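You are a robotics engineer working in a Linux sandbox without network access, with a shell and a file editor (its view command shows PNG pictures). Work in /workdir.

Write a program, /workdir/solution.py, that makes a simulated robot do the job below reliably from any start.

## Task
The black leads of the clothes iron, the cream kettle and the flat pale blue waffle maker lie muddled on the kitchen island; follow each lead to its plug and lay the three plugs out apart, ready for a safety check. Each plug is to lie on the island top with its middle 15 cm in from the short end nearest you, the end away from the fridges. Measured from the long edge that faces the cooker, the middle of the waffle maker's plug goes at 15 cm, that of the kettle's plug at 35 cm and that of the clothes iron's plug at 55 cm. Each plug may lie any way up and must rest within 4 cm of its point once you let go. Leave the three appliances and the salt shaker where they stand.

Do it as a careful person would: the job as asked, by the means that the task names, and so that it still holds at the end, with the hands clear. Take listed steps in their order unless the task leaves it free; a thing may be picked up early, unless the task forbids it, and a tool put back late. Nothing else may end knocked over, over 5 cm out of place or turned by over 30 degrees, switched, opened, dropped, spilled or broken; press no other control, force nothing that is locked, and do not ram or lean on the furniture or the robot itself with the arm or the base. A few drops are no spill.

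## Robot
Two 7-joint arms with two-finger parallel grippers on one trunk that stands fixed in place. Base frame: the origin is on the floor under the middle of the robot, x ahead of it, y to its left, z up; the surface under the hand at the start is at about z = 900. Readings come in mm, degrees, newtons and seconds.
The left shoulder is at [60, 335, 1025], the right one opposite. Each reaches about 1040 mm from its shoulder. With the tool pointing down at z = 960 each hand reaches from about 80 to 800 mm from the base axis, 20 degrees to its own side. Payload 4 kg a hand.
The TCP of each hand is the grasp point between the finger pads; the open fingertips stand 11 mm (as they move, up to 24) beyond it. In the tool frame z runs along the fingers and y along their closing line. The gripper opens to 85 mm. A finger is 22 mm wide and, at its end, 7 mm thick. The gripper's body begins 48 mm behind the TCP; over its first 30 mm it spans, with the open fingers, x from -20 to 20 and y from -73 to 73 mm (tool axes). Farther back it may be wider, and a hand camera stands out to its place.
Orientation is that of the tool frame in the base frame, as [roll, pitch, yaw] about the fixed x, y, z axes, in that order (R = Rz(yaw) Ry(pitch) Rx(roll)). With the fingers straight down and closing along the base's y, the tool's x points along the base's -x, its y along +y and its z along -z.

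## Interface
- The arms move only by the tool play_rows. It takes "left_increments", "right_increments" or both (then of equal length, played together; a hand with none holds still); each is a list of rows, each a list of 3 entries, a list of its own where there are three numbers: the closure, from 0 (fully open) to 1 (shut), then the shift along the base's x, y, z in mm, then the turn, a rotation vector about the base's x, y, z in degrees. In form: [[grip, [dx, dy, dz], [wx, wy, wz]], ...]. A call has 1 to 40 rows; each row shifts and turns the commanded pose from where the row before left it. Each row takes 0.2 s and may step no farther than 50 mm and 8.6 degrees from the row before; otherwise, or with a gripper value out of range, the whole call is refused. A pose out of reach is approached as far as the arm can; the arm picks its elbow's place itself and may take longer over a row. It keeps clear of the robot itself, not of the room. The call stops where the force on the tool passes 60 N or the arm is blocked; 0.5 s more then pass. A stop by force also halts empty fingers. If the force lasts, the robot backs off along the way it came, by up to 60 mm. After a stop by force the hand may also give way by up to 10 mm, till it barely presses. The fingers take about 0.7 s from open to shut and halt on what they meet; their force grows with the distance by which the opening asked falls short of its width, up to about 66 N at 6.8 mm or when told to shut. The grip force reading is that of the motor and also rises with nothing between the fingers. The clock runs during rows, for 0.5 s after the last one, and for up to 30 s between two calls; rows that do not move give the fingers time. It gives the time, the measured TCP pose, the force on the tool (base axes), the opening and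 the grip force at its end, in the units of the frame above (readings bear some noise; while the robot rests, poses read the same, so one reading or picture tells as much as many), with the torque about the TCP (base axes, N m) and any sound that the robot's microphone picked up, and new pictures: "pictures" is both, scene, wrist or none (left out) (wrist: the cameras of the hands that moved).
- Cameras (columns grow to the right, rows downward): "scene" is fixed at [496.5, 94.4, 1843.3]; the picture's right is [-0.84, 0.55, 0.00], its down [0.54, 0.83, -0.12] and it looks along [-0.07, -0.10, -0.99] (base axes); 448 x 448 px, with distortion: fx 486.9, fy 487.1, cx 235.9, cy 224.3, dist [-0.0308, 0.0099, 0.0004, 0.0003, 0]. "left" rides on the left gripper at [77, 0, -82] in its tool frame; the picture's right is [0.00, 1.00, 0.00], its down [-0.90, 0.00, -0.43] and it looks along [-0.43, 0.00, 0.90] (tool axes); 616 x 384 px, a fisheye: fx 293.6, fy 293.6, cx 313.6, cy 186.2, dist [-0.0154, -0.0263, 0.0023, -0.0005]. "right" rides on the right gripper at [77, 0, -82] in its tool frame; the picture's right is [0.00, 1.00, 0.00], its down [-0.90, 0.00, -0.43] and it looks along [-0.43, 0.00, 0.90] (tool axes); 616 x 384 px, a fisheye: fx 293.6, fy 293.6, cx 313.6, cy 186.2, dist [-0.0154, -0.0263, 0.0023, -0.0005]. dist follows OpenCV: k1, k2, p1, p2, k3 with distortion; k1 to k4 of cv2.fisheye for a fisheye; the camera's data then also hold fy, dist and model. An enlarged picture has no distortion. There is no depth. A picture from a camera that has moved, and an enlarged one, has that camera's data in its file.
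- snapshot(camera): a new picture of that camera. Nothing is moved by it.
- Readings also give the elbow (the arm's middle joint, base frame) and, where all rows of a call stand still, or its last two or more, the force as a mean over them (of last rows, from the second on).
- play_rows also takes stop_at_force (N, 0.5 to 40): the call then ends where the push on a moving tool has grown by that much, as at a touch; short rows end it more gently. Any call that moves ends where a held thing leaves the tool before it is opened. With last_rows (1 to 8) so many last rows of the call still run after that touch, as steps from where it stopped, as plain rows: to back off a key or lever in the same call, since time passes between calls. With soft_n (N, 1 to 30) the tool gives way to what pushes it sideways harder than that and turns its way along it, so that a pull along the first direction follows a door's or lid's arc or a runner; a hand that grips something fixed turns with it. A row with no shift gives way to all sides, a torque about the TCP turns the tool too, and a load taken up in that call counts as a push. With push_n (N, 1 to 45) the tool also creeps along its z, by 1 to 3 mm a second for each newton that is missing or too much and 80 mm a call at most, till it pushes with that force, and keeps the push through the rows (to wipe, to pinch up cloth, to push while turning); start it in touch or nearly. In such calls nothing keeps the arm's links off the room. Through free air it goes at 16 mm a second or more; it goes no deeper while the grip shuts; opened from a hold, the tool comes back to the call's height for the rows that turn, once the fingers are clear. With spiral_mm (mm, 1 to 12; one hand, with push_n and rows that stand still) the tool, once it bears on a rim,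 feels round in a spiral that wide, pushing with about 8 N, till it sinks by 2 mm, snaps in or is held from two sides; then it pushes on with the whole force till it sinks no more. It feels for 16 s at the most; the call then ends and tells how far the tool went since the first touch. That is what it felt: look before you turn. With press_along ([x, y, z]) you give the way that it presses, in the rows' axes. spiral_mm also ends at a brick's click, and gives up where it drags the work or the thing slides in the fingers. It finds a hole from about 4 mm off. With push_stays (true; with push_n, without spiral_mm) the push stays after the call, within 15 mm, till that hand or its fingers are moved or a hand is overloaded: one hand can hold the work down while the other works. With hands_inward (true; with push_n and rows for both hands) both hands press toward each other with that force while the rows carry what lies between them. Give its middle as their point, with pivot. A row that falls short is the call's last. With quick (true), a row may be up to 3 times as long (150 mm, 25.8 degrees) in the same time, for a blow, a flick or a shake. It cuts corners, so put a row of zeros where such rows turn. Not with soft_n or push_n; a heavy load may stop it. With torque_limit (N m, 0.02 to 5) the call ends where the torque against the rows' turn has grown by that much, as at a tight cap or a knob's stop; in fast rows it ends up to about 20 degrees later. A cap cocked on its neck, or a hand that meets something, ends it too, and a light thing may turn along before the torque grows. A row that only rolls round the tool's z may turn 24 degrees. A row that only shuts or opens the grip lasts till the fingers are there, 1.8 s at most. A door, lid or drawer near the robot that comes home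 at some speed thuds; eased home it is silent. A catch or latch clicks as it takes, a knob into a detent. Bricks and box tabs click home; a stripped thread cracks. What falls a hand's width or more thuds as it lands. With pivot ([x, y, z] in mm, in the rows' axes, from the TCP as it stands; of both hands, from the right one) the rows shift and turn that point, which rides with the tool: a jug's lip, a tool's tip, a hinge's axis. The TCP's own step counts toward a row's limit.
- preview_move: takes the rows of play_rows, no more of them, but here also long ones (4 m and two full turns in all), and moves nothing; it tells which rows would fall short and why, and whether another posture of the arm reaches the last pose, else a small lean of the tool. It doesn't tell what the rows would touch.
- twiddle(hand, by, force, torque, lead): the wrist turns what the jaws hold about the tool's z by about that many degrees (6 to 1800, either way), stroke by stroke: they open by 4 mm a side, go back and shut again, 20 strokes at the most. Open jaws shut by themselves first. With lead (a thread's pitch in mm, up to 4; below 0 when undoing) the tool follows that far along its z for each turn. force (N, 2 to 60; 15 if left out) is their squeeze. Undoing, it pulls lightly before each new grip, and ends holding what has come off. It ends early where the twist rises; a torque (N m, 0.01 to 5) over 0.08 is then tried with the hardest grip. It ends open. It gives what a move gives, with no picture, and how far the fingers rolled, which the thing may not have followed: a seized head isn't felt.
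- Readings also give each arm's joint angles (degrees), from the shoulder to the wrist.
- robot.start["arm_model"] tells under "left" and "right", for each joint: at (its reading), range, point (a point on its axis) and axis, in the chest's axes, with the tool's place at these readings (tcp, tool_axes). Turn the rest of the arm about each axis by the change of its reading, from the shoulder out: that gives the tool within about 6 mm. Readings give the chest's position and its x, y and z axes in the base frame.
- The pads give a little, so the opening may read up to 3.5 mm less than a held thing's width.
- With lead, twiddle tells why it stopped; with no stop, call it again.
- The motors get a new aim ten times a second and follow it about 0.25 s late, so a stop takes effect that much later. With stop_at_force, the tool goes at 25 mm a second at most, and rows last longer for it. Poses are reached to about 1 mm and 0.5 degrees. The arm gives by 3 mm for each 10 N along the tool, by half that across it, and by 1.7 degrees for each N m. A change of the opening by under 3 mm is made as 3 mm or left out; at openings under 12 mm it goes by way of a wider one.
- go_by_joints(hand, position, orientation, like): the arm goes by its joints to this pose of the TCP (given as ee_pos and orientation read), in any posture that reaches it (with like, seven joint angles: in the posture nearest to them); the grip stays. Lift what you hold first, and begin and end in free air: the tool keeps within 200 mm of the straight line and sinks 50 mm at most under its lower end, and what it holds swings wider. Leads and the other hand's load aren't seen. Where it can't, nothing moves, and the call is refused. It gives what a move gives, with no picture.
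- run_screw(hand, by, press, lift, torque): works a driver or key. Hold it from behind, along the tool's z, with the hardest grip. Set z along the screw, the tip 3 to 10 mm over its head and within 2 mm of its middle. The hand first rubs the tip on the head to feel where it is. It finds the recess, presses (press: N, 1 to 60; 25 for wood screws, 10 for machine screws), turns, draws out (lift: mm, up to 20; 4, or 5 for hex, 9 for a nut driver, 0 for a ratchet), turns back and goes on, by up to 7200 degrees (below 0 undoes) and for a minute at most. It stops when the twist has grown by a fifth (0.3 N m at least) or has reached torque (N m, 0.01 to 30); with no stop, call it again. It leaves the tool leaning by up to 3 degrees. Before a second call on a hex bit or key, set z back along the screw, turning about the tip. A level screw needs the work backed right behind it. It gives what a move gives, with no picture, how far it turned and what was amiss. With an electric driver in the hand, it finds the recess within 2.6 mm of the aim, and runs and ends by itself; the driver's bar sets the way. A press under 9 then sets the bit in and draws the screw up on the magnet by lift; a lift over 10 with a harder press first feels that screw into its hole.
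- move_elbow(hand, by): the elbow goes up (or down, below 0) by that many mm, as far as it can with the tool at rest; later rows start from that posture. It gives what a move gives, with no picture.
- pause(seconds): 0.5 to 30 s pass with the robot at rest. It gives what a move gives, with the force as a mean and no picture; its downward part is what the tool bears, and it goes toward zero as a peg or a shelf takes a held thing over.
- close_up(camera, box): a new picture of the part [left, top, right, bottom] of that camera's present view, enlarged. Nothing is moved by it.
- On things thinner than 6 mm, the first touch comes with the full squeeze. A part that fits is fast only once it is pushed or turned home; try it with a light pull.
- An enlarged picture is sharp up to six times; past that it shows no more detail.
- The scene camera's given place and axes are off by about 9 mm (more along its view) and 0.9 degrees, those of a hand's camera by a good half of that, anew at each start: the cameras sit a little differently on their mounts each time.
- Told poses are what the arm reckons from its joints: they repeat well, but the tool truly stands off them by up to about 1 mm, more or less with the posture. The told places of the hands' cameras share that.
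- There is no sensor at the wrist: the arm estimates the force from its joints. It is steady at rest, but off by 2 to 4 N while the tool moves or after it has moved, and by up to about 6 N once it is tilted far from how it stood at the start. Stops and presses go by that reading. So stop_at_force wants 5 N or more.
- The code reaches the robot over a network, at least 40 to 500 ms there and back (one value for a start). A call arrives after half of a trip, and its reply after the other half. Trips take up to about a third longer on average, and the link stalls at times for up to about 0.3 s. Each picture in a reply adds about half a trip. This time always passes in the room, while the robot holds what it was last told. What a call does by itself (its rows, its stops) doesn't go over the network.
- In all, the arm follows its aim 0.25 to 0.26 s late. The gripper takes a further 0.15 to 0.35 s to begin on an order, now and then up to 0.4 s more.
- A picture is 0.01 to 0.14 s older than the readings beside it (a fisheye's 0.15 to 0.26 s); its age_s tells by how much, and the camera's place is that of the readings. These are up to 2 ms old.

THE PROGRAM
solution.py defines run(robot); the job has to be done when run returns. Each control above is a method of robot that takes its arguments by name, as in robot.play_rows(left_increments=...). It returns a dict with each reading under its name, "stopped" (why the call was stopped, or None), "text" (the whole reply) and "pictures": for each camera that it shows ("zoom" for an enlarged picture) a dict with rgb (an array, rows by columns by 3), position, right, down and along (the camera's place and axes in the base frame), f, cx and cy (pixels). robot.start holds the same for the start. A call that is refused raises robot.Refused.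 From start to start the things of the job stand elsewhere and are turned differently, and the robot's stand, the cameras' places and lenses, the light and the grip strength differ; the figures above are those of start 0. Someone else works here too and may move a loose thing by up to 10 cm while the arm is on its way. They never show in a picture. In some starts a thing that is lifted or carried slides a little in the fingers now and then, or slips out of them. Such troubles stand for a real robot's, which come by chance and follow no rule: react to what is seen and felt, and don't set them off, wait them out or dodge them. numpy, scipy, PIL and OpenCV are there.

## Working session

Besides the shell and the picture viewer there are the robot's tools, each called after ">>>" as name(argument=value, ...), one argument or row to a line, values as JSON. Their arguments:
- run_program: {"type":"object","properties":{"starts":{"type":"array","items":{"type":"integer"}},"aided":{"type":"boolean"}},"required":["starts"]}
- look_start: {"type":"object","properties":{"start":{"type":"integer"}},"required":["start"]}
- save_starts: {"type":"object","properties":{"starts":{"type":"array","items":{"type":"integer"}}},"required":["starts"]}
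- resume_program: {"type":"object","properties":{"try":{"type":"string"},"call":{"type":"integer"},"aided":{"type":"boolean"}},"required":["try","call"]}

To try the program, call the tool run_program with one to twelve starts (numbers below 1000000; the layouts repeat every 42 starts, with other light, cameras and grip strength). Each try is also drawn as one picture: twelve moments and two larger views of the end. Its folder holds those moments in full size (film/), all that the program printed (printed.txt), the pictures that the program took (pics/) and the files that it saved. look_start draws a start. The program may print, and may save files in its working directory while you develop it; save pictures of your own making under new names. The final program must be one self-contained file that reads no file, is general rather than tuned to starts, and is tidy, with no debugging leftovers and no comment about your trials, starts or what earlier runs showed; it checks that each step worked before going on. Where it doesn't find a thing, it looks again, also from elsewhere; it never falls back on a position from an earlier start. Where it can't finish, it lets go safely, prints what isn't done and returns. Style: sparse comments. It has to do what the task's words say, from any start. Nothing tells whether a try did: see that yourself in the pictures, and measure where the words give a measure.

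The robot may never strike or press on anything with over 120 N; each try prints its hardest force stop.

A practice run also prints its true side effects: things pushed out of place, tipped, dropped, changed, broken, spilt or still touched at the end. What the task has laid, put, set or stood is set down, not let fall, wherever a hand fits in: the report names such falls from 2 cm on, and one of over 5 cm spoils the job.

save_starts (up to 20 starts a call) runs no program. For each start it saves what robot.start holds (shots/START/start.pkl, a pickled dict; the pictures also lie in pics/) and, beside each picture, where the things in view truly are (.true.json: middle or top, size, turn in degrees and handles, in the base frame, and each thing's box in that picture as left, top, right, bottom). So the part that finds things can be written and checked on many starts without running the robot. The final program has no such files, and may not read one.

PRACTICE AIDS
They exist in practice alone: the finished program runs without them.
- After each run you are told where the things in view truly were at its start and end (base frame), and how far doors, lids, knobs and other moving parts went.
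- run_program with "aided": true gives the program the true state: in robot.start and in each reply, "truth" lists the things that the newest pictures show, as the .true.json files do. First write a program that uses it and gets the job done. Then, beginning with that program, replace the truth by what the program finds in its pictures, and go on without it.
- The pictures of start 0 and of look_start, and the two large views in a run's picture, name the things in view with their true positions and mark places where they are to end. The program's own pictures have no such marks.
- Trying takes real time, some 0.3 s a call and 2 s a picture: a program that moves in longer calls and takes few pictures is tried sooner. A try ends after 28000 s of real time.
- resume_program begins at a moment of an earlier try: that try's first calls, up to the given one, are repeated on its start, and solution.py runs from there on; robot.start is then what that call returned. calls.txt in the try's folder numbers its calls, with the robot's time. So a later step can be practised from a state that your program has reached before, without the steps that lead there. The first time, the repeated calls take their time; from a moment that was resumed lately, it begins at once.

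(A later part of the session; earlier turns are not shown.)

```bash
cd /workdir/dev; cat leads.py arms.py
```

```text
from room import *

WIDTH = 700.0
BODY = np.array([18.0, 20.0, 11.5])
SLEEVE = np.array([0.0, -33.0, 1.0])
BALLS = np.array([(13 * x, 15 * y, 7 * z, 5.0 - 0.6 * (abs(x) + abs(y))) for x in (-1, 0, 1) for y in (-1, 0, 1) for z in (-1, 1)]
                 + [(0, y, 1, 3.4) for y in (-22, -24, -26, -28, -30)] + [(0, -34, 1, 1.5)])
BESIDE = np.array([(24 * x, y, z) for x in (-1, 1) for y in (-12, 12) for z in (0, 8)] + [(x, 26, 4) for x in (-12, 0, 12)]
                  + [(16 * x, -28, 4) for x in (-1, 1)] + [(14 * x, y, 22) for x in (-1, 1) for y in (-15, 15)])
PINS = grid((-6.3, 6.3), (-1.5, 1.5), (-17, -21, -25, -29)).reshape(-1, 3)
STEP = 5.0
WAFFLE, KETTLE, IRON = range(3)
LENGTHS = (450.0, 323.0)


class Plug:
    """The body's centre and axes: x across, the sleeve along -y, the pins along -z."""

    def __init__(self, centre, axes, misfit):
        self.centre, self.axes, self.misfit = centre, axes, misfit
        self.lead, self.traced = None, False

    def points(self, local):
        return self.centre + local @ self.axes.T

    def curve(self):
        """The lead from its far end to the plug's centre."""
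        return np.vstack([self.lead[::2][::-1], self.centre])

    def distance(self, points):
        return norm((np.abs((points - self.centre) @ self.axes) - BODY).clip(min=0))


def pins_side(hull, centre, axes):
    """Signs for the axes that put the pins where something shows, and where they let the plug rest on the top."""
    pins = centre + np.array([PINS, -PINS]) @ axes.T
    lowest = np.minimum(pins[..., 2].min(1) - 2, centre[2] + 2 - BODY @ abs(axes[2]))
    score = hull.measure(pins, -8).clip(-8, 2).mean(1) - (abs(lowest) - 5).clip(0, 14)
    return (1, 1, 1) if score[0] > score[1] else (-1, 1, -1)


def fit_plug(hull, centre):
    """Distinct poses in which body and sleeve lie within the outlines, the best first."""
    angles = [(roll, pitch, yaw) for roll in (0, -45, 45, 90) for pitch in range(-75, 90, 25) for yaw in range(0, 360, 20)]
    axes = Rotation.from_euler("yxz", angles, degrees=True).as_matrix()
    centres = np.tile(centre, (len(axes), 1))
    for keep, steps in ((200, 3), (60, 6), (60, 12)):
        for _ in range(steps):
            levers = BALLS[:, :3] @ axes.transpose(0, 2, 1)
            depth = hull.at((centres[:, None] + levers)[:, :, None] + np.vstack([np.zeros(3), np.eye(3)]) * 0.7)
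            miss = (BALLS[:, 3] + 0.6 - depth[..., 0]).clip(min=0)
            slope = (depth[..., 1:] - depth[..., :1]) / 0.7 * (miss > 0)[..., None]
            rows = np.concatenate([slope, np.radians(np.cross(levers, slope))], -1)
            across = rows.transpose(0, 2, 1)
            step = np.linalg.solve(across @ rows + np.diag([1, 1, 1, 0.1, 0.1, 0.1]), across @ miss[..., None])[..., 0]
            centres, axes = centres + step[:, :3], turn(step[:, 3:]) @ axes
        misfit = (miss ** 2).sum(1)
        best = np.argsort(misfit)[:keep]
        centres, axes, misfit = centres[best], axes[best], misfit[best]
    axes[axes[:, 2, 2] < 0] *= (-1, 1, -1)
    blur = (hull.at(centres[:, None] + BESIDE @ axes.transpose(0, 2, 1)) / 4 + 0.5).clip(0, 1).mean(1)
    misfit += 300 * blur ** 2 + 30 * (1 - axes[:, 2, 2])
    poses = []
    for i in np.argsort(misfit):
        if misfit[i] < 1.3 * misfit.min() + 25 and all(axes[i, :, 1] @ pose.axes[:, 1] < 0.85 for pose in poses):
            poses.append(Plug(centres[i], axes[i] * pins_side(hull, centres[i], axes[i]), misfit[i]))
    return poses[:4]


def find_plugs(hull, clear):
    points, depth = hull.cells(6.0)
    keep = (clear(points) > 12) & (points[:, 2] > 8) & (points[:, 2] < 70)
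    points, depth = points[keep], depth[keep]
    keep = hull.witnesses(points) >= 4
    points, depth = points[keep], depth[keep]
    found = []
    for _ in range(12):
        if not len(points):
            break
        peak = points[depth.argmax()]
        poses = fit_plug(hull, points[(norm(points - peak) < 14) & (depth > depth.max() - 2.5)].mean(0))
        if poses[0].misfit < 190 and clear(poses[0].centre) > 10 and all(norm(poses[0].centre - other[0].centre) > 8 for other in found):
            found.append(poses)
        keep = (norm(points - peak) > 14) & (poses[0].distance(points) > 4)
        points, depth = points[keep], depth[keep]
    return sorted(found, key=lambda poses: poses[0].misfit)[:5]


class Tracer:
    """Follows the leads from the plugs through the hull, and picks the set that explains most of what is seen."""

    TURNS = np.vstack([np.zeros((1, 3))] + [np.tan(np.radians(a)) * circle(n) for a, n in ((8, 6), (18, 8), (33, 8))])[:, :2]

    def __init__(self, hull, kettle, outlets, solid):
        self.hull, self.kettle, self.outlets, self.solid = hull, kettle, outlets, spatial.cKDTree(solid)
        self.plugs = find_plugs(hull, self.clear)
        self.cores = [poses[0] for poses in self.plugs if poses[0].misfit < self.plugs[0][0].misfit + 55]
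        crest = (hull.grid > 0.3) & (hull.grid > ndimage.maximum_filter(hull.grid, 3) - 0.5)
        points = hull.LOW + hull.CELL * np.argwhere(crest & (ndimage.maximum_filter(hull.grid, 7) < 5.5))
        points = points[(self.clear(points) > 2) & (points[:, 2] > -1) & (hull.witnesses(points) >= 4)]
        for plug in self.cores:
            points = points[plug.distance(points) > 6]
        self.crest = spatial.cKDTree(points)
        marks = np.ones(len(points), bool)
        for i in np.argsort(-hull.at(points)):
            if marks[i]:
                marks[self.crest.query_ball_point(points[i], STEP)] = False
                marks[i] = True
        self.marks = points[marks]
        self.mark_tree, self.nothing = spatial.cKDTree(self.marks), np.zeros(len(self.marks), bool)

    def inland(self, points):
        u, v = points[..., 0], points[..., 1]
        return np.minimum.reduce([u, v, WIDTH - v, max(self.kettle[0], self.outlets[WAFFLE, 0]) + 20 - u])

    def clear(self, points):
        """The distance from the appliances and from the rim of the place where the plugs lie."""
        kettle = norm(points[..., :2] - self.kettle) - np.where(points[..., 2] < 26, 90, kettle_radius(points[..., 2]))
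        solid = self.solid.query(points, distance_upper_bound=40)[0] - 20 * (points[..., 0] > self.kettle[0] - 45)
        return np.minimum.reduce([self.inland(points), kettle, solid])

    def follow(self, paths, heading, cost):
        """Beam search; gives (cost, start, path) for the paths that reach each appliance."""
        start, ends, paths = np.arange(len(paths)), ([], [], []), paths[:, None]
        for count in range(280):
            side = unit(np.cross(heading, (0.01, 0.02, 1)))
            turns = self.TURNS @ np.stack([side, np.cross(heading, side)], 1)
            parent = np.repeat(np.arange(len(paths)), len(self.TURNS))
            heading, bend = unit(heading[:, None] + turns).reshape(-1, 3), np.arctan(norm(turns)).ravel()
            tip = paths[parent, -1] + STEP * heading
            depth = self.hull.at(tip)
            cost = cost[parent] + 9 * bend ** 2 + 20 * bend ** 4 + 0.25 * (2.2 - depth).clip(min=0) ** 2 + 0.1 * (2.5 - tip[:, 2]).clip(min=0) ** 2
            live = np.flatnonzero((depth > -3.5) & (cost < min(cost.min() + 45, 110 + 0.8 * count)))
            parent, heading, tip, cost = parent[live], heading[live], tip[live], cost[live]
            cost += 0.3 * (self.crest.query(tip, distance_upper_bound=3.0)[0] > 3)
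            radius = norm(tip[:, :2] - self.kettle)
            cost += np.minimum(90 - radius, np.maximum(25 - tip[:, 2], kettle_radius(tip[:, 2]) + 2 - radius)).clip(min=0) ** 2 * 0.1
            for plug in self.cores:
                cost += 0.2 * (BODY - np.abs((tip - plug.centre) @ plug.axes)).min(1).clip(min=0) ** 2
            order = np.argsort(cost)
            state = np.column_stack([tip[order] // 2.5, np.round(heading[order] * 4), start[parent[order]] % 4])
            order = order[np.sort(np.unique(state @ np.sqrt([2, 3, 5, 7, 11, 13, 17]), return_index=True)[1])]
            cell = (tip[order] // 10) @ (1e4, 1e2, 1)
            by_cell = np.argsort(cell, kind="stable")
            rank = np.arange(len(cell)) - np.searchsorted(cell[by_cell], cell[by_cell])
            order = order[np.sort(by_cell[rank < 10])][:500]
            if count > 4:
                order = order[norm(paths[parent[order], :-3] - tip[order, None]).min(1) > 5]
            if not len(order):
                break
            tip, heading, cost, start = tip[order], heading[order], cost[order], start[parent[order]]
            paths = np.concatenate([paths[parent[order]], tip[:, None]], 1)
            for i in np.flatnonzero((self.inland(tip) < 0) & (count > 5))[:12]:
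                ends[IRON].append((cost[i] + 25 * (radius[order[i]] < 105), start[i], paths[i].copy()))
            for kind, (outlet, length) in enumerate(zip(self.outlets, LENGTHS)):
                gap = norm(outlet - tip)
                ahead = dot(outlet - tip, heading)
                total = cost + 0.03 * (gap ** 2 - ahead ** 2) + 10 * np.log1p(((STEP * (count + 1) + gap - length) / 15) ** 2)
                near = np.flatnonzero((ahead > 0) & (gap > 15) & (gap < 22))
                for i in near[np.argsort(total[near])[:12]]:
                    ends[kind].append((total[i], start[i], np.vstack([paths[i], np.linspace(tip[i], outlet, 4)[1:]])))
            going = (self.inland(tip) > -12) & (radius[order] > kettle_radius(tip[:, 2]) - 3)
            if not going.any():
                break
            paths, heading, cost, start = paths[going], heading[going], cost[going], start[going]
        return ends

    def distinct(self, ends):
        """The best paths along different routes, each with the marks that it explains."""
        if not ends:
            return []
        nearest = self.mark_tree.query(np.vstack([end[2] for end in ends]), k=4, distance_upper_bound=4.6)[1]
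        covered = np.zeros((len(ends), len(self.marks) + 1), bool)
        covered[np.repeat(np.arange(len(ends)), [len(end[2]) for end in ends])[:, None], nearest] = True
        covered, (cost, start) = covered[:, :-1], np.array([end[:2] for end in ends]).T
        routes = []
        for worth, apart in ((0.3, 5), (1.2, 5), (0.3, 20), (1.2, 20)):
            score = cost - worth * covered.sum(1)
            for _ in range(7):
                best = score.argmin()
                routes.append(best)
                score[(start == start[best]) & ((covered ^ covered[best]).sum(1) <= apart)] = np.inf
        return [(*ends[i], covered[i]) for i in set(routes)]

    def routes(self, poses):
        """For each appliance, the likely routes from this plug; a straight line stands in where none is found."""
        sleeves = np.array([pose.points(SLEEVE) for pose in poses])
        ends = self.follow(sleeves, np.array([-pose.axes[:, 1] for pose in poses]), np.array([0.4 * pose.misfit for pose in poses]))
        return [self.distinct(found) + [(110 + 0.4 * poses[0].misfit, 0, np.array([sleeves[0], outlet]), self.nothing)]
                for found, outlet in zip(ends, [*self.outlets, (0, sleeves[0, 1], 5)])]

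    def solve(self):
        """Every way to name the plugs: (cost, the three plugs, the stretch of lead that only passes through)."""
        options = [self.routes(poses) for poses in self.plugs] + [[[(200.0, 0, None, self.nothing)]] * 3]
        rim = self.marks[self.inland(self.marks) < 12]
        through = [(0.0, 0, np.zeros((0, 3)), self.nothing)]
        if len(rim):
            ends = self.follow(np.repeat(rim, 16, 0), np.tile(circle(16), (len(rim), 1)), np.zeros(16 * len(rim)))
            through += self.distinct([(cost, 0, path) for cost, _, path in ends[IRON]])
        results = []
        for picks in itertools.product(range(len(options)), repeat=3):
            found = [(self.plugs + [None])[i] for i in picks]
            if any(norm(a[0].centre - b[0].centre) < 22 for a, b in itertools.combinations(filter(None, found), 2)):
                continue
            sets = [options[i][kind] for kind, i in enumerate(picks)] + [through]
            covers = [np.array([route[3] for route in routes], np.float32) for routes in sets]
            index = np.ix_(*[range(len(routes)) for routes in sets])
            total = sum((np.array([route[0] for route in routes]) - 1.5 * cover.sum(1))[i] for routes, cover, i in zip(sets, covers, index))
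            for a, b in itertools.combinations(range(4), 2):
                total = total + 2.5 * (covers[a] @ covers[b].T)[index[a], index[b]]
            chosen = [routes[i] for routes, i in zip(sets, np.unravel_index(total.argmin(), total.shape))]
            plugs = [poses and copy.copy(poses[route[1]]) for poses, route in zip(found, chosen)]
            for plug, route, length in zip(plugs, chosen, (*LENGTHS, np.inf)):
                if plug:
                    plug.lead, plug.traced = route[2], abs(STEP * len(route[2]) / length - 1) < 0.25
            results.append((float(total.min()), plugs, chosen[3][2]))
        return sorted(results, key=lambda result: result[0])
from leads import *

SIDE = {"left": 1, "right": -1}
DOWN = np.diag([-1.0, 1.0, -1.0])
PARK = {"left": np.array([420.0, 540, 1120, 250, 0, 0]), "right": np.array([420.0, -540, 1120, -75, 0, 0])}
# Balls (x, y, z, radius in tool axes) that cover the fingers, the wrist and the camera.
HAND = np.array([(0, side * y, z, r) for side in (-1, 1) for y, z, r in ((36, 0, 13), (40, -25, 16), (50, -55, 23))]
                + [(0, 0, -75, 32), (0, 0, -115, 45), (0, 0, -160, 48), (0, 0, -220, 48), (0, 0, -300, 55),
                   (77, 0, -82, 27), (50, 0, -110, 25), (58, -28, -165, 28), (58, 28, -165, 28)], float)


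def wrap(degrees):
    return (degrees + 180) % 360 - 180


def bearing(v):
    return np.degrees(np.arctan2(v[..., 1], v[..., 0]))


def tool_axes(pose):
    """A pose is x, y, z, the unwrapped yaw, and the lean as a turn about the base's x and y."""
    flat = np.reshape(pose, (-1, 6))
    return (turn(flat[:, [4, 5, 3]] * (1, 1, 0)) @ turn(flat[:, 3:4] * (0, 0, 1)) @ DOWN).reshape(*pose.shape[:-1], 3, 3)


def shoulder(hand):
    return np.array([60.0, 335 * SIDE[hand], 1025])


def middle_yaw(hand, position):
    return bearing(position - shoulder(hand)) + 180 * SIDE[hand]


def pose_of(hand, position, axes, roll=0.0):
    """The pose with these axes for which the last joint stands nearest to `roll`."""
    pivot = np.cross((0, 0, -1.0), axes[..., 2])
    lean = unit(pivot) * np.degrees(np.arctan2(norm(pivot), -axes[..., 2, 2]))[..., None]
    near = middle_yaw(hand, position) - SIDE[hand] * roll
    yaw = near + wrap(bearing((turn(-lean) @ axes @ DOWN)[..., 0]) - near)
    return np.concatenate([position, yaw[..., None], lean[..., :2]], -1)


def drawn_back(pose, distance):
    return pose - distance * np.concatenate([tool_axes(pose)[..., 2], 0 * pose[..., 3:]], -1)


def strain(hand, pose):
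    """0 for poses that the arm takes easily, about 1 at its limits."""
    axes = tool_axes(pose)
    reach = pose[..., :3] - 309.5 * axes[..., 2] - shoulder(hand)
    span, out = norm(reach), unit(reach)
    along = (421 ** 2 - 314 ** 2 + span ** 2) / (2 * span)
    elbow = along[..., None] * out + np.sqrt((421 ** 2 - along ** 2).clip(min=0))[..., None] * unit((0, 0, 1) - out * out[..., 2:])
    forearm = unit(reach - elbow)
    bend, hinge = np.degrees(np.arccos((forearm * axes[..., 2]).sum(-1))), np.cross(forearm, axes[..., 2])
    near = SIDE[hand] * (middle_yaw(hand, pose[..., :3]) - pose[..., 3])
    roll = np.degrees(np.arctan2((np.cross(hinge, axes[..., 1]) * axes[..., 2]).sum(-1), (hinge * axes[..., 1]).sum(-1)))
    roll = near + wrap(180 + SIDE[hand] * roll - near)
    return np.maximum.reduce([(span - 715) / 15, (bend - 105) / 10, (25 - bend) / 10, (abs(roll) - 155) / 15, 0 * span])


def hand_balls(pose):
    return pose[..., None, :3] + HAND[:, :3] @ np.swapaxes(tool_axes(pose), -1, -2)


def between(poses, count):
    return np.vstack([np.linspace(a, b, count) for a, b in zip(poses, poses[1:])])


def finger_tip(opening):
    """How far the fingertips stand beyond the TCP."""
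    return 24 - 13 * (opening / 85) ** 2.2


class Arms:
    def __init__(self, robot):
        self.robot, self.reading = robot, robot.start
        self.closure = {hand: 0.0 for hand in SIDE}

    def pose(self, hand):
        axes = Rotation.from_euler("xyz", self.reading[hand + "_orientation"], degrees=True).as_matrix()
        return pose_of(hand, np.array(self.reading[hand + "_ee_pos"]), axes, self.reading[hand + "_joint angles"][6])

    def still(self, hand, count):
        return [[self.closure[hand], [0, 0, 0], [0, 0, 0]]] * count

    def rows(self, hand, way, step=45.0, swing=8.0):
        poses = [self.pose(hand)]
        for target in way:
            change = target - poses[-1]
            count = int(np.ceil(max(norm(change[:3]) / step, (abs(change[3]) + norm(change[4:])) / swing, 1e-3 * (len(poses) == 1))))
            poses.extend(np.linspace(poses[-1], target, count + 1)[1:])
        poses = np.array(poses)
        axes = tool_axes(poses)
        turns = Rotation.from_matrix(axes[1:] @ axes[:-1].transpose(0, 2, 1)).as_rotvec(degrees=True)
        return [[self.closure[hand], shift.tolist(), w.tolist()] for shift, w in zip(np.diff(poses[:, :3], axis=0), turns)]

    def play(self, rows, pictures=None, **options):
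        """Returns why the rows were stopped, or None."""
        count = max(map(len, rows.values()))
        rows = {hand + "_increments": own + self.still(hand, count - len(own)) for hand, own in rows.items()}
        for i in range(0, count, 40):
            if pictures and i + 40 >= count:
                options["pictures"] = pictures
            self.reading = self.robot.play_rows(**{name: own[i:i + 40] for name, own in rows.items()}, **options)
            if self.reading["stopped"]:
                log('   stopped', self.reading["stopped"].split(';')[0].replace('the force on the tool changed by as much as was asked', 'F'), [self.reading[h[:-11] + '_force'] for h in rows])  #dbg
                break
        return self.reading["stopped"]

    def move(self, hand, way, step=45.0, swing=8.0, **options):
        return self.play({hand: self.rows(hand, way, step, swing)}, **options)

    def jaws(self, hand, opening):
        self.closure[hand] = float(np.clip(1 - opening / 85, 0, 1))
        self.play({hand: self.still(hand, 2)})
        return self.reading[hand + "_opening"]

    def arrived(self, hand, pose):
        return np.abs(self.pose(hand) - pose).max() < 5

    def unwind(self, hand):
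        """The upper arm drifts round its own axis over many moves; this sets it back."""
        joints = self.reading[hand + "_joint angles"]
        if abs(joints[2]) > 65:
            try:
                self.reading = self.robot.go_by_joints(
                    hand=hand, position=self.reading[hand + "_ee_pos"], orientation=self.reading[hand + "_orientation"],
                    like=[float(bearing(self.pose(hand)[:3] - shoulder(hand))), 14, 0, 80, 0, 86, joints[6]])
            except self.robot.Refused:
                pass
            log('   unwind', hand, np.round(joints), np.round(self.reading[hand + "_joint angles"]))  #dbg
```

```bash
cd /workdir/dev; cat rods.py; cat ../runs/020_start31/log.txt; cat exp.py | head -60; ls ../runs/020_start31/pics | head -80
```

```text
from arms import *

LINK = 28.0
# Balls (x, y, z, radius, weight in N) on which a plug rests, and capsules (two ends, radius) by which it meets the leads.
FEET = np.array([(14.5 * x, 16.5 * y, 8 * z, 3.5, 0.056) for x in (-1, 1) for y in (-1, 1) for z in (-1, 1)]
                + [(6.3 * x, 2.2 * y, -30.5, 1, 0) for x in (-1, 1) for y in (-1, 1)])
SHELL = np.array([(0, -33, 1, 0, -20, 1, 5), (-7, -9, 0, -7, 9, 0, 11.5), (7, -9, 0, 7, 9, 0, 11.5), (-5, 0, -26, 5, 0, -26, 5)], float)
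GRIPPER = np.array([(0, -20, 12, 0, -36, -45, 10), (0, 20, 12, 0, 36, -45, 10), (0, -45, -68, 0, 45, -68, 23)], float)
LEAD_WEIGHT, LEAD_FRICTION, PLUG_FRICTION = 6e-4, 0.75, 0.42


def skew(v):
    return (v @ np.cross(np.eye(3)[None], np.eye(3)[:, None]).reshape(3, 9)).reshape(*v.shape, 3)


def cross(a, b):
    return a[..., [1, 2, 0]] * b[..., [2, 0, 1]] - a[..., [2, 0, 1]] * b[..., [1, 2, 0]]


def rotate(by, v):
    """Turns vectors by small rotation vectors (radians)."""
    half = cross(by, v)
    return v + (half + 0.5 * cross(by, half)) / (1 + 0.25 * dot(by, by))[..., None]


def resample(curve, count, measure=1.0):
    along = np.r_[0, np.cumsum(norm(np.diff(curve * measure, axis=0)))]
    return np.column_stack([np.interp(np.linspace(0, along[-1], count), along, values) for values in curve.T])


def levers(points):
    """What turns a body's spin and shift into the motion of these points."""
    return np.concatenate([-skew(points), np.broadcast_to(np.eye(3), (*points.shape, 3))], -1)


def contact(gap, normal, move, stretch, load, friction, hardness, play):
    """Stiffness matrix, force and hardness of contacts that are expected to move like this."""
    slip = stretch + move - normal * dot(normal, stretch + move)[..., None]
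    hard = hardness * ((gap + dot(normal, move) < 0) | (load > 0))
    grip = friction * load / np.maximum(norm(slip), play)
    matrix = (hard - grip)[..., None, None] * normal[..., None] * normal[..., None, :] + grip[..., None, None] * np.eye(3)
    return matrix, -(hard * gap)[..., None] * normal - grip[..., None] * stretch, hard


class Rods:
    """Leads as chains of links, in one copy for each cord (stiffness, limit of its spring) and hand (ends of its capsules)."""

    def __init__(self, plugs, kettle, waffle, cords, load, hands):
        self.kettle, self.waffle = kettle, waffle
        self.stiffness, self.limit = cords[:, :1] / LINK, cords[:, 1:] * LINK
        links, roots, owner, balls, shells, self.feet = [], [], [], [], [], {}
        for kind, plug in plugs.items():
            nodes = resample(plug.lead[::-1], round(STEP * len(plug.lead) / LINK) + 1)
            for link in np.diff(nodes, axis=0):
                balls.append((len(links), link, LEAD_RADIUS, LEAD_WEIGHT * norm(link), LEAD_FRICTION, 0.1))
                shells.append((len(links), np.zeros(3), link, LEAD_RADIUS))
                links.append(link)
            self.feet[kind] = slice(len(balls), len(balls) + len(FEET))
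            balls += [(len(links), plug.points(foot[:3]) - nodes[-1], *foot[3:], PLUG_FRICTION, 0.6) for foot in FEET]
            shells += [(len(links), *(plug.points(shell[:6].reshape(2, 3)) - nodes[-1]), shell[6]) for shell in SHELL]
            if kind == load.kind:
                held = norm((nodes[1:] + nodes[:-1]) / 2 - load.anchor).argmin() if load.by_lead else len(nodes) - 1
                link, hands = len(roots) + held, hands - nodes[held]
                self.hand, self.handle = slice(len(shells), len(shells) + len(GRIPPER)), self.feet[kind]
                shells += [(link, *ends, radius) for ends, radius in zip(hands[0], GRIPPER[:, 6])]
                if load.by_lead:
                    self.handle = slice(len(balls), len(balls) + 8)
                    balls += [(link, load.anchor + corner - nodes[held], -1000, 0, 0, 0) for corner in FEET[:8, :3]]
            links.append(plug.centre - nodes[-1])
            roots += [nodes[0]] * len(nodes)
            owner += [kind] * len(nodes)
        self.roots, owner, n = np.array(roots), np.array(owner), len(links)
        ball_link, ball_arms, self.radius, self.weight, self.friction, self.hardness = map(np.array, zip(*balls))
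        shell_link, starts, ends, self.thickness = map(np.array, zip(*shells))
        self.link, self.parts = np.r_[np.arange(n), ball_link, shell_link, shell_link], np.cumsum([n, len(balls), len(shells)])
        self.moves = np.tril(owner[:, None] == owner).astype(float)
        self.ball_moves, self.shell_moves = self.moves[ball_link], self.moves[shell_link]
        self.upper = np.kron(self.moves.T - 0.5 * np.eye(n), np.ones((3, 3)))
        cord = self.thickness == LEAD_RADIUS
        self.clear_of = {kind: cord & (shell_link != ball_link[own.start] - 1) for kind, own in self.feet.items()}
        self.pairs = np.nonzero(np.triu((owner[shell_link, None] != owner[shell_link]) | (abs(shell_link - shell_link[:, None]) > 1)))
        self.arms = np.tile(np.vstack([links, ball_arms, starts, ends]), (len(cords), 1, 1))
        for end in (0, 1):
            self.arms[:, self.parts[1 + end]:][:, self.hand] = hands[:, :, end]
        self.bend, self.speed = np.zeros((2, len(cords), n, 3))
        self.stretch, self.load = np.zeros((len(cords), 2, len(balls), 3)), np.zeros((len(cords), 2, len(balls)))
        self.rub = np.zeros((len(cords), len(shells)))

    def points(self):
        """Joints, balls, and the two ends of the capsules."""
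        links = self.arms[:, :self.parts[0]]
        joints = self.roots + self.moves @ links - links
        return joints, *np.split(joints[:, self.link] + self.arms, self.parts, 1)[1:]

    def corners(self):
        """The angles between successive links."""
        tangent = unit(self.arms[:, :self.parts[0]])
        return np.arccos(dot(tangent[:, 1:], tangent[:, :-1]).clip(-1, 1)) * np.diag(self.moves, -1)

    def fixtures(self, balls):
        """Gaps and normals to the top, and to the nearest appliance."""
        out, z, up = (balls - (*self.kettle, 0)) * (1, 1, 0), balls[..., 2], np.array([0, 0, 1.0])
        radius, out = norm(out), unit(out)
        edge = np.stack([radius - 86, z - 19], -1)
        rim = unit(np.where(edge.max(-1, keepdims=True) > 0, edge.clip(min=0), edge == edge.max(-1, keepdims=True)))
        gaps = np.stack([dot(rim, edge) - 4, radius - kettle_radius(z), self.waffle + 4 - balls[..., 0]])
        normals = np.stack([rim[..., :1] * out + rim[..., 1:] * up, out, 0 * out - (1, 0, 0)])
        normal = np.take_along_axis(normals, gaps.argmin(0)[None, ..., None], 0)[0]
        return np.stack([z, gaps.min(0)], 1) - self.radius, np.stack([0 * normal + up, normal], 1)

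    def meetings(self, starts, ends, count):
        """The pairs of capsules that come nearest to each other: their indices, gap, normal and place."""
        middles, size, (a, b) = (starts + ends) / 2, norm(ends[0] - starts[0]) / 2 + self.thickness, self.pairs
        squares = dot(middles, middles)
        far = np.sqrt(abs(squares[:, a] + squares[:, b] - 2 * (middles @ middles.transpose(0, 2, 1))[:, a, b])) - size[a] - size[b]
        near = np.argpartition(far, 3 * count, 1)[:, :3 * count]
        rows, a, b = np.arange(len(starts))[:, None], a[near], b[near]
        p, d, q, e = starts[rows, a], (ends - starts)[rows, a], starts[rows, b], (ends - starts)[rows, b]
        dd, ee, de, dr, er = dot(d, d), dot(e, e), dot(d, e), dot(d, q - p), dot(e, q - p)
        s = ((dr * ee - er * de) / (dd * ee - de ** 2 + 1e-6)).clip(0, 1)
        t = ((s * de - er) / ee).clip(0, 1)
        p, q = p + ((t * de + dr) / dd).clip(0, 1)[..., None] * d, q + t[..., None] * e
        gap = norm(p - q) - self.thickness[a] - self.thickness[b]
        near = np.argsort(gap, 1)[:, :count]
        return [values[rows, near] for values in (a, b, gap, unit(p - q), (p + q) / 2)]

    def springiness(self, bend, tangent):
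        """Matrices that keep the part of each joint's turn that springs back: the twist, and the bend up to its limit."""
        axial = tangent[..., None] * tangent[..., None, :]
        share = np.minimum(self.limit / (norm(cross(bend, tangent)) + 1e-9), 1)
        return share[..., None, None] * (np.eye(3) - axial), axial

    def let_go(self):
        self.speed[:], self.thickness[self.hand] = 0, -1000

    def step(self, aim=None):
        """One step towards balance, with the balls of the held part drawn to `aim`; returns the hand's force."""
        joints, balls, starts, ends = self.points()
        count, n = joints.shape[:2]
        rows, tangent = np.arange(count)[:, None], unit(self.arms[:, :n])
        screws, lever = np.concatenate([np.broadcast_to(np.eye(3), (count, n, 3, 3)), skew(joints)], 2), levers(balls)
        wide = screws.transpose(0, 2, 1, 3).reshape(count, 6, 3 * n)
        gap, normal = self.fixtures(balls)
        a, b, pair_gap, pair_normal, place = self.meetings(starts, ends, 4 * len(self.feet) + 1)
        sign = np.repeat(self.shell_moves[a] - self.shell_moves[b], 3, -1)
        across = (levers(place).reshape(count, -1, 6) @ wide).reshape(count, -1, 3, 3 * n) * sign[:, :, None]
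        flat = across.reshape(count, -1, 3 * n).transpose(0, 2, 1)
        pair_load = np.minimum(self.rub[rows, a], self.rub[rows, b]) * (pair_gap < 0.3)
        drag, pull = 0.005 * self.weight, self.weight[:, None] * (0, 0, -1) + 0 * balls
        if aim is not None:
            drag[self.handle] += 2
            pull[:, self.handle] += 2 * (aim - balls[:, self.handle])

        def moved(change):
            twist = self.ball_moves @ (screws @ change[..., None])[..., 0]
            return twist[..., 3:] + cross(twist[..., :3], balls), (across @ change.reshape(count, 1, -1, 1))[..., 0]

        change = self.speed
        move, pair_move = moved(change)
        for _ in range(2):
            matrix, force, hard = contact(gap, normal, move[:, None], self.stretch, self.load, self.friction, self.hardness, 0.7)
            matrix, force = matrix.sum(1) + drag[:, None, None] * np.eye(3), force.sum(1) + pull
            beyond = self.ball_moves.T @ (lever.transpose(0, 1, 3, 2) @ matrix @ lever).reshape(count, -1, 36)
            system = wide.transpose(0, 2, 1) @ (beyond.reshape(count, n, 6, 6) @ screws).transpose(0, 2, 1, 3).reshape(count, 6, -1)
            system *= self.upper
            system = system + system.transpose(0, 2, 1)
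            bending, twisting = self.springiness(self.bend + change, tangent)
            spring = self.stiffness[..., None, None] * (bending + 10 * twisting)
            system.reshape(count, n, 3, n, 3)[:, np.arange(n), :, np.arange(n)] += np.swapaxes(spring + 0.3 * np.eye(3), 0, 1)
            wrench = self.ball_moves.T @ np.concatenate([cross(balls, force), force], -1)
            torque = wrench[..., :3] + cross(wrench[..., 3:], joints) - (spring @ self.bend[..., None])[..., 0]
            matrix, force, pair_hard = contact(pair_gap, pair_normal, pair_move, 0 * pair_move, pair_load, 0.5, 1.0, 0.15)
            system += flat @ (matrix @ across).reshape(count, -1, 3 * n)
            change = np.linalg.solve(system, torque.reshape(count, -1, 1) + flat @ force.reshape(count, -1, 1)).reshape(count, n, 3)
            move, pair_move = moved(change)
            self.load = (-hard * (gap + dot(normal, move[:, None]))).clip(min=0)
            pair_load = (-pair_hard * (pair_gap + dot(pair_normal, pair_move))).clip(min=0)
        tug = 0 if aim is None else 2 * norm((aim - (balls + move)[:, self.handle]).sum(1))
        turns = self.moves @ change
        scale = 1 / np.maximum(norm(move).max(1) / 16, norm(turns).max(1) / 0.45).clip(min=1)[:, None, None]
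        self.speed, turns, move = change * scale, turns * scale, move * scale
        self.arms = rotate(turns[:, self.link], self.arms)
        bend = self.bend + self.speed
        self.bend = rotate(turns - self.speed / 2, (sum(self.springiness(bend, tangent)) @ bend[..., None])[..., 0])
        slip = self.stretch + move[:, None]
        slip -= normal * dot(normal, slip)[..., None]
        self.stretch = slip * ((self.load > 0) * 0.7 / np.maximum(norm(slip), 0.7))[..., None]
        self.rub[:] = 0
        for side in (a, b):
            np.maximum.at(self.rub, (rows, side), pair_load)
        self.rub = ndimage.maximum_filter1d(self.rub, 3)
        return tug
   SLIDE 35.09065
   CAUGHT      w( 151, 143, 19) y -50 t 28 k( 195, 418, 28) y -99 t 46 i( 145, 552, 21) y -20 t 10 [ 7. 82.  5.] t482 {'kettle': 45, 'kettle base': 51, 'kettle lid': 49}
   free        w( 151, 143, 19) y -50 t 28 k( 197, 425, 21) y 177 t  3 i( 145, 552, 21) y -20 t 10 [ 7. 89.  5.] t496 {'kettle': 45, 'kettle base': 51, 'kettle lid': 49}


def experiment(job, kind, steps):
    arms, scene, island = job.arms, job.scene, job.island
    steps = np.array(steps, float)
    delta = np.c_[steps[:, :3] @ island.axes, steps[:, 3], np.zeros((len(steps), 2))]
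    grips = [g for g in scene.grips(kind) if g.width == 36][:150]
    def cost(g):
        sw = between([g.pose, *(g.pose + delta)], 6)
        return g.cost + 80 * strain(g.hand, sw).max() + 100 * scene.crowding(sw).max()
    grip = min(grips, key=cost); hand = job.last_hand = grip.hand
    log('EXP', steps.tolist(), cost(grip), hand, grip.pose.round())
    DBG.act = dict(kind=kind, hand=hand, poses=np.vstack([grip.pose, grip.pose + delta, grip.pose + delta[-1] * (1, 1, 0, 1, 1, 1)]), width=grip.width, stages=[])
    if job.take(scene.plugs[kind], grip):
        job.carry(hand, DBG.act['poses'])
    job.release(hand, grip.opening)
    job.survey()


def work(job):
    job.get_bearings(); job.survey()
    up = (0, 0, 35, 0)
    experiment(job, 0, [up, (-195, -110, 170, -30), up])
    experiment(job, 0, [up, (-70, -65, 35, 0), (-70, -65, 35, 270), (-70, -65, 35, 0), up])
    experiment(job, 0, [up, (-70, -65, 35, 0), (-70, -65, 35, -270), (-70, -65, 35, 0), up])


Job.work = work
178_scene.json
178_scene.png
179_scene.json
179_scene.png
181_scene.json
181_scene.png
182_scene.json
182_scene.png
184_scene.json
184_scene.png
187_scene.json
187_scene.png
188_scene.json
188_scene.png
189_scene.json
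189_scene.png
190_scene.json
190_scene.png
192_scene.json
192_scene.png
193_scene.json
193_scene.png
194_scene.json
194_scene.png
```

```bash
cd /workdir/dev; cat plan.py
```

```text
from rods import *

NAMES = ("waffle maker", "kettle", "clothes iron")
GOALS = np.array([(150.0, 150), (150, 350), (150, 550)])
HOVER = 70.0
UP = np.array([0, 0, 1.0, 0, 0, 0])
# The leads may behave like any of these: stiffness (N mm^2), and the curvature (1/mm) beyond which they take a set.
CORDS = np.array([(4000, 0.007), (6000, 0.012), (17000, 0.011)])
# A swing: how far the plug overshoots (turn, u, v), what share of that shift stays, the plug's spin,
# what share of the spin is done half-way, and how far the path bulges there (u, v).
SWING_RANGE = np.array([(-110, -120, -120, 0, -300, 0, -110, -110), (110, 120, 120, 0.5, 300, 0.9, 110, 110)])
SWING_SPREAD = np.array([20, 20, 20, 0.1, 18, 0.15, 22, 22])
Grip = collections.namedtuple("Grip", "cost hand pose width widest opening")
Load = collections.namedtuple("Load", "kind by_lead anchor axes")
Carry = collections.namedtuple("Carry", "cost load grip poses swing rebound tug")


def level_normal(direction):
    return unit(np.cross(direction, (0, 0, 1)))


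def crossings(first, second):
    """Where two curves cross, seen from above: the sense of each crossing and whether the first lies on top."""
    def cross(a, b):
        return a[..., 0] * b[..., 1] - a[..., 1] * b[..., 0]

    a, b, offset = np.diff(first, axis=0)[:, None], np.diff(second, axis=0)[None], second[None, :-1] - first[:-1, None]
    area = cross(a, b) + 1e-9
    s, t = cross(offset, b) / area, cross(offset, a) / area
    i, j = np.nonzero((s >= 0) & (s < 1) & (t >= 0) & (t < 1) & (abs(area) > 1e-6))
    return np.sign(area[i, j]), s[i, j] * a[i, 0, 2] - t[i, j] * b[0, j, 2] > offset[i, j, 2]


def clasps(first, second):
    sense, above = crossings(first, second)
    return min(abs(sense[above].sum()), abs(sense[~above].sum()))


def cover(points, centre):
    """From 0 to 1, how much these points of leads are in the way of a hand that takes a plug from above."""
    offset = points - centre[..., None, :]
    return (((55 - norm(offset[..., :2])) / 30).clip(0, 1) * (offset[..., 2] / 15 + 0.7).clip(0, 1)).max(-1, initial=0)


def remoteness(error):
    return 40 * error ** 2 / (error ** 2 + 900)


class Scene:
    """What a survey found, in the island's axes."""

    def __init__(self, island, solid, kettle, plugs, leads, strays, margin=0.0):
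        self.island, self.kettle, self.plugs, self.leads, self.strays, self.margin = island, kettle, plugs, leads, strays, margin
        self.solid = spatial.cKDTree(solid)
        self.loose = spatial.cKDTree(np.vstack([leads, (0, 0, -1000)]))

    def certainty(self):
        """One for each plug found, and up to one more as the naming is plainly better than any other."""
        return sum(plug is not None for plug in self.plugs) + min(self.margin / 15, 1)

    def crowding(self, poses):
        """Above 0 where the hand comes near an appliance, the top or a standing loop; about 1 at a touch."""
        balls = self.island.from_base(hand_balls(poses))
        hard = self.solid.query(balls, distance_upper_bound=90)[0] - HAND[:, 3]
        hard[..., 6:] = np.minimum(hard[..., 6:], balls[..., 6:, 2] - HAND[6:, 3] - 20)
        soft = (self.loose.query(balls[..., 4:, :], distance_upper_bound=70)[0] - HAND[4:, 3]).min(-1)
        return (1 - hard.min(-1) / 22).clip(min=0) ** 2 + 0.15 * (1 - soft / 8).clip(0, 2)

    def appliances(self):
        """Points on the kettle and on the waffle maker, in the base frame."""
        points = self.solid.data
        near = norm(points[:, :2] - self.kettle) < 100
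        return [self.island.to_base(points[part]) for part in (near & (points[:, 2] > 120), ~near & (points[:, 1] < self.kettle[1] - 90))]

    def middle(self, kind):
        """The middle of body and pins, seen from above."""
        return self.plugs[kind].points(np.array([0, 0, -9.5]))[:2]

    def error(self, kind):
        """How far a plug is from its point; infinite where it is missing or its lead holds it clear of the top."""
        plug = self.plugs[kind]
        lying = plug and (plug.points(FEET[:, :3])[:, 2] - FEET[:, 3]).min() < 10
        return norm(self.middle(kind) - GOALS[kind]) if lying else np.inf

    def plug_grips(self, kind):
        """Ways to take a plug: across its body, by its faces or by its sleeve."""
        plug = self.plugs[kind]
        x, y, z = plug.axes.T
        holds = [(abs(shift) * 0.5, plug.centre + shift * y, x, 36, 56) for shift in (0, -8, 8, 15)]
        holds += [(14, plug.centre - 13 * y, z, 23, 60), (30 + 60 * abs(y[2]), plug.points(SLEEVE), level_normal(y), 11, 34)]
        return self.grips(holds, plug)

    def grips(self, holds, own=None):
        """Hand poses for holds (cost, place, closing line, width, opening), the best first."""
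        island, found = self.island, []
        bodies = [plug.points(BALLS[:, :3] * 1.1) for plug in self.plugs if plug and plug is not own]
        pitch, roll, depth = grid(range(-40, 41, 10), range(-24, 25, 8), (13, 7, 2)).reshape(-1, 3).T
        for cost, spot, across, width, opening in holds:
            along = turn(across * pitch[:, None]) @ unit((0, 0, -1) + across * across[2])
            axes = np.stack([np.cross(across, along), across + 0 * along, along], -1) @ turn(roll[:, None] * (1, 0, 0))
            tip, lean = spot + axes[..., 2] * depth[:, None], np.degrees(np.arccos(-axes[:, 2, 2]))
            floor = tip[:, 2] - 11 * abs(axes[:, 2, 0]) - (opening / 2 + 7) * abs(axes[:, 2, 1])
            leads, risk = self.leads[norm(self.leads - spot) > 22 * (width < 12)], 0
            for others, weight in ((np.vstack([leads, *bodies]), 1), (self.strays, 0.2)):
                a, b, c = np.moveaxis((others[norm(others - spot) < 100] - tip[:, None]) @ axes, -1, 0)
                pinch = np.minimum.reduce([18 - abs(a), abs(b) - width / 2 + 6, opening / 2 + 14 - abs(b), 7 - c])
                throat = np.minimum(16 - abs(a), -depth[:, None] - c) * (abs(b) < width / 2)
                snag = throat.clip(0, 6) * np.interp(-c, (35, 55), (2.5, 9))
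                risk = np.maximum(risk, weight * (pinch.clip(0, 9) ** 2 + snag).max(1, initial=0))
            total = cost + risk + 0.7 * (13 - depth) + 0.15 * lean + (0.1 * abs(roll) if width < 12 else 0.05 * roll ** 2)
            keep = (lean < 48) & (floor > 2)
            tcp = island.to_base(tip - axes[..., 2] * finger_tip(width))[keep]
            widest = np.where((width == 23) | (width == 36) & (risk < 1), 46, width + 2.5 + (width == 36) * abs(roll) / 3.5)
            for hand, flip in itertools.product(SIDE, (0, 180)) if keep.any() else ():
                poses = pose_of(hand, tcp, island.axes.T @ axes[keep] @ turn([0, 0, flip]))
                found += [Grip(price, hand, pose, width, most, opening) for price, pose, most
                          in zip(total[keep] + self.awkwardness(hand, poses), poses, widest[keep])]
        return sorted(found, key=lambda grip: grip.cost)

    def awkwardness(self, hand, poses):
        return 80 * np.maximum(strain(hand, poses), strain(hand, drawn_back(poses, HOVER))) + 100 * self.crowding(poses)

    def squeeze(self, kind, way, obstacles):
        """How much too near a path comes to the other plugs, the appliances, the rim and the end of the lead's reach."""
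        points = between(way, 10)
        gaps = [norm(points - other) - 62 for other in obstacles]
        gaps.append(self.solid.query(np.column_stack([points, np.full(len(points), 60)]))[0] - 45)
        if kind != IRON:
            gaps.append(0.92 * (LENGTHS[kind] + 33) - norm(points - self.plugs[kind].lead[-1, :2]))
        gaps.append(np.minimum.reduce([points[:, 0], points[:, 1], WIDTH - points[:, 1]]) - 60)
        return sum((min(gap[0], 0) - gap.min()).clip(min=0) for gap in gaps)

    def ways(self, kind, start, target, obstacles):
        """Paths over the top, straight or round another plug, each with its cost."""
        side = turn([0, 0, 90])[:2, :2] @ unit(target - start)
        beside = [other + d * side for other in obstacles if norm(other - (start + target) / 2) < norm(target - start) / 2 + 70
                  for d in (-85, 85)]
        ways = [np.array([start, target])] + [np.array([start, via, target]) for via in beside + [(start + target) / 2 - (70, 0)]]
        costs = [0.02 * self.squeeze(kind, way, obstacles) ** 2 + 0.015 * norm(np.diff(way, axis=0)).sum() for way in ways]
        return [(costs[i], ways[i]) for i in np.argsort(costs)[:4]]

    def next_move(self, effort, curves=None, height=200):
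        """(cost, plug, way) of the first carry in the order that brings the plugs home with the fewest leads hooked together."""
        curves = curves or {kind: plug.curve() for kind, plug in enumerate(self.plugs) if plug}
        if not effort:
            return self.muddle(curves), None, None
        options = []
        for kind in effort:
            rest, later = [curves[other] for other in curves if other != kind], {other: effort[other] for other in effort if other != kind}
            pinned = sum((~crossings(curves[kind], curve)[1]).sum() * (1 if curve[-1, 2] < 200 else 0.2) for curve in rest)
            price = 35 * min(pinned, 2) + effort[kind] * (1 if height == 200 else 0.3)
            for toll, way in self.ways(kind, curves[kind][-1, :2], GOALS[kind], [curve[-1, :2] for curve in rest]):
                after = {**curves, kind: np.vstack([curves[kind], np.column_stack([way, np.full(len(way), height)])])}
                options.append((price + toll + self.next_move(later, after, height + 20)[0], kind, way))
        return min(options, key=lambda option: option[0])

    @staticmethod
    def muddle(curves):
        ends = {kind: np.vstack([curve, (*curve[-1, :2], 500), (-500, GOALS[kind, 1], 500)]) for kind, curve in curves.items()}
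        return sum(20 * clasps(curves[a], curves[b]) if b == IRON else 60 * clasps(ends[a], ends[b])
                   for a, b in itertools.combinations(curves, 2))

    def free_spot(self, kind, aim):
        """A spot close to the aim where no lead would lie under the plug."""
        staying = self.leads[spatial.cKDTree(self.plugs[kind].lead[:90]).query(self.leads)[0] > 4]
        if not len(staying):
            return aim
        offsets = np.vstack([(0, 0), 6 * circle(12)[:, :2], 12 * circle(12)[:, :2]])
        gap = spatial.cKDTree(staying[:, :2]).query(aim + offsets)[0]
        return aim + offsets[(0.6 * norm(offsets) + (22 - gap).clip(min=0)).argmin()]

    def put(self, load, hand, first, spot, spin, keep, outward):
        """The hand's poses with the load over the spot and spun round; they keep a share of their lean, and lean outward."""
        island, last = self.island, first.copy()
        last[:, 3] += spin
        last[:, 4:] = keep[:, None] * first[:, 4:] @ turn([0, 0, spin])[:2, :2].T
        last[:, 4:] += outward[:, None] * level_normal(island.to_base([*spot, 0]) - shoulder(hand))[:2]
        change = island.axes @ tool_axes(last) @ tool_axes(first).transpose(0, 2, 1) @ island.axes.T
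        held = change @ (island.from_base(first[:, :3]) - load.anchor)[..., None]
        last[:, :3] = island.to_base((*spot, 18 if load.by_lead else load.anchor[2]) + held[..., 0])
        return last, change @ load.axes

    def carry(self, load, way, grips, swing):
        """The handiest grip for this swing, and the hand's poses from there to the release."""
        further, past, (stay, spin, early), bulge = swing[0], swing[1:3], swing[3:6], swing[6:]
        way = np.array([way[0], (way[1] if len(way) > 2 else way.mean(0)) + bulge, way[-1] + past, way[-1] + stay * past])
        others = [plug.centre[:2] for kind, plug in enumerate(self.plugs) if plug and (kind != load.kind or load.by_lead)]
        share, lift, found = np.array([[0], [early], [1]]), np.clip(60 - load.anchor[2], 18, 35), []
        for hand in SIDE:
            own = [grip for grip in grips if grip.hand == hand][:40]
            pick, keep, outward = grid(range(len(own)), (1, 0.5, 0), (0, 15)).reshape(-1, 3).T
            own = [own[int(i)] for i in pick]
            first = np.array([grip.pose for grip in own])
            peak, _ = self.put(load, hand, first, way[-2], spin + further, keep, outward)
            last, axes = self.put(load, hand, first, way[-1], spin, keep, outward)
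            roll, pitch = np.degrees(np.arcsin(axes[:, 2, :2].clip(-1, 1))).T
            total = (np.array([grip.cost for grip in own]) + 0.01 * abs(first[:, 3] - PARK[hand][3]) + 0.05 * norm(last[:, 4:])
                     + 0.5 * abs(roll - np.degrees(np.arcsin(load.axes[2, 0]))) + 0.3 * (abs(pitch - 10) - 20).clip(min=0)
                     + 80 * strain(hand, np.array([peak, last, drawn_back(last, HOVER)])).max(0))
            for i in np.argsort(total)[[0, 2, 6, 14, 30]]:
                poses = first[i] + share * (peak[i] - first[i])
                poses[:, :2] += (way[:-1] - way[0] - share * (way[-2] - way[0])) @ self.island.axes[:2, :2]
                poses = np.vstack([first[i], np.vstack([poses, last[i]]) + lift * UP, last[i]])
                swept = between([drawn_back(first[i], HOVER), *poses, drawn_back(last[i], HOVER)], 7)
                found.append((total[i] + 80 * strain(hand, swept).max() + 100 * self.crowding(swept).max(), own[i], poses))
        cost, grip, poses = min(found, key=lambda entry: entry[0])
        cost += 0.02 * self.squeeze(load.kind, way, others) ** 2 + 0.015 * (abs(spin) + abs(further) + norm(past) + norm(bulge))
        return Carry(cost, load, grip, poses, swing, None, 0 if load.kind == IRON else np.inf)

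    def rehearse(self, carries, aims, cords):
        """Plays carries of one load through with a model of the leads, and adds to their cost what comes of them."""
        bound = min(carry.cost for carry in carries) + 50
        load, carries = carries[0].load, [carry for carry in carries if carry.cost < bound]
        plugs = {kind: plug for kind, plug in enumerate(self.plugs) if plug and plug.traced}
        count = int(max(norm(np.diff(carry.poses, axis=0)).sum() for carry in carries) / 12) + 2
        poses = np.repeat([resample(carry.poses, count) for carry in carries], len(cords), 0).swapaxes(0, 1)
        axes, places = self.island.axes @ tool_axes(poses), self.island.from_base(poses[..., None, :3])
        hands = places[0] + GRIPPER[:, :6].reshape(-1, 3) @ axes[0].swapaxes(-1, -2)
        rods = Rods(plugs, self.kettle, self.plugs[WAFFLE].lead[-1, 0] if WAFFLE in plugs else np.inf,
                    np.tile(cords, (len(carries), 1)), load, hands.reshape(len(hands), -1, 2, 3))
        path = places + (rods.points()[1][:, rods.handle] - places[0]) @ axes[0] @ axes.swapaxes(-1, -2)
        path = np.concatenate([path, path[[-1] * 3]])
        if not load.by_lead:
            clearance = (path[..., 2] - FEET[:, 3]).min(-1, keepdims=True)
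            path[..., 2] -= np.concatenate([clearance[:-3].clip(max=0), clearance[-3:]])
        tug = np.sort([rods.step(step) for step in path[1:]][2:-3], 0)[-2]
        before = rods.points()[1][:, rods.feet[load.kind]]
        rods.let_go()
        for _ in range(22):
            rods.step()
        joints, balls, starts, ends = rods.points()
        after, excess = balls[:, rods.feet[load.kind]], (tug - 2.5).clip(0, 12)
        cost = 0.2 * norm(after - before).max(1) + 5 * excess + 0.5 * excess ** 2 + 0.3 * (10 - joints[..., :2]).clip(min=0).max((1, 2))
        cost += 0.1 * (joints[..., 2] - 50).clip(min=0).max(1) + 10 * ((rods.corners() - 0.6).clip(min=0) ** 2).sum(1)
        leads = np.concatenate([starts, (starts + ends) / 2], 1)
        for kind, own in rods.feet.items():
            centre, error = balls[:, own][:, :8].mean(1), norm(balls[:, own, :2].mean(1) - aims[kind])
            hindrance = cover(leads[:, np.tile(rods.clear_of[kind], 2)], centre) + (1 - self.solid.query(centre + 30 * UP[:3])[0] / 80).clip(min=0)
            cost += (1 + hindrance) * remoteness(error) + 0.2 * error
        turned = wrap(bearing(FEET[:, 1] @ after) - bearing(FEET[:, 1] @ before))
        rebound = np.column_stack([turned, (after - before).mean(1)[:, :2]]).reshape(len(carries), -1, 3)
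        if SHOW: SHOW.append((carries, joints, balls, rods, cost.reshape(len(carries), -1), tug.reshape(len(carries), -1), rebound))  #dbg
        return [carry._replace(cost=carry.cost + price.mean(), rebound=back.mean(0), tug=pull.max())
                for carry, price, back, pull in zip(carries, np.split(cost, len(carries)), rebound, np.split(tug, len(carries)))]

    def handling(self, kind, way, grips, cords, past, dice):
        """A lead springs back unless it is first bent further than it is to stay; this searches for the right swing."""
        plug, aims = self.plugs[kind], GOALS.copy()
        load, aims[kind] = Load(kind, False, np.r_[self.middle(kind), plug.centre[2]], plug.axes), way[-1]
        swings = np.array([(0, *past, 0.3, spin, 0.3, 0, 0) for spin in range(-270, 271, 30)])
        if not plug.traced:
            return min((self.carry(load, way, grips, swing) for swing in swings), key=lambda carry: carry.cost + 0.15 * abs(carry.swing[4]))
        swings = np.tile(swings, (3, 1))
        swings[:, 0] += 0.3 * swings[:, 4]
        swings[:, 1:3] += 40 * unit(way[-1] - way[-2]) * (not past.any())
        swings[len(swings) // 3:] += dice.normal(size=swings[len(swings) // 3:].shape) * SWING_SPREAD * (1, 1, 1, 1, 1, 1, 2.5, 2.5)
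        tried = []
        for parents, children in ((14, 3), (8, 5), (5, 7), (2, 12), (0, 0)):
            tried += self.rehearse([self.carry(load, way, grips, swing.clip(*SWING_RANGE)) for swing in swings], aims, cords)
            tried.sort(key=lambda carry: carry.cost)
            unlike = [carry for i, carry in enumerate(tried) if sum(abs(carry.swing[4] - better.swing[4]) < 45 for better in tried[:i]) < 2]
            swings = [carry.swing - np.r_[carry.rebound, [0] * 5] * dice.uniform(0.5, 1.8) + dice.normal(size=8) * SWING_SPREAD * min(child, 1)
                      for carry in unlike[:parents] for child in range(children)]
        return tried[0]

    def uncovering(self, kind, cords):
        """The best way to take hold of a lead that stands over this plug and lay it aside, or None."""
        centre, holds, found = self.plugs[kind].centre, [], []
        for owner, plug in enumerate(self.plugs):
            if plug and (plug.traced or owner == IRON) and cover(plug.lead[6 * (owner == kind):], centre) > 0.3:
                for i in range(10, len(plug.lead) - 10, 4):
                    spot, tangent = plug.lead[i], unit(plug.lead[i - 2] - plug.lead[i + 2])
                    if spot[2] > 18 and norm((spot - centre)[:2]) < 90 and abs(tangent[2]) < 0.8:
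                        across = level_normal(tangent)
                        load = Load(owner, True, spot, np.column_stack([across, tangent, np.cross(across, tangent)]))
                        holds.append((self.grips([(0, spot, across, 7, 30)]), load))
        for grips, load in sorted([hold for hold in holds if hold[0]], key=lambda hold: hold[0][0].cost)[:4]:
            targets = np.vstack([centre[:2] + reach * circle(12)[:, :2] for reach in (75, 110, 145)])
            carries = [self.carry(load, np.array([load.anchor[:2], target]), grips, np.array([0, 0, 0, 0, spin, 0.4, 0, 0]))
                       for target in targets if norm(target - load.anchor[:2]) < 170 and target[0] < centre[0] + 40 for spin in (-45, 0, 45)]
            if load.kind == IRON:
                errors = np.array([min(self.error(other), 200) for other in (WAFFLE, KETTLE)])
                rest = (remoteness(errors) + 0.2 * errors).sum()
                found += [carry._replace(cost=carry.cost + rest + 0.1 * norm(carry.poses[-1] - carry.poses[0])) for carry in carries]
            elif carries:
                found += self.rehearse(carries, GOALS, cords)
        return min(found, key=lambda carry: carry.cost, default=None)
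SHOW = []  #dbg
```

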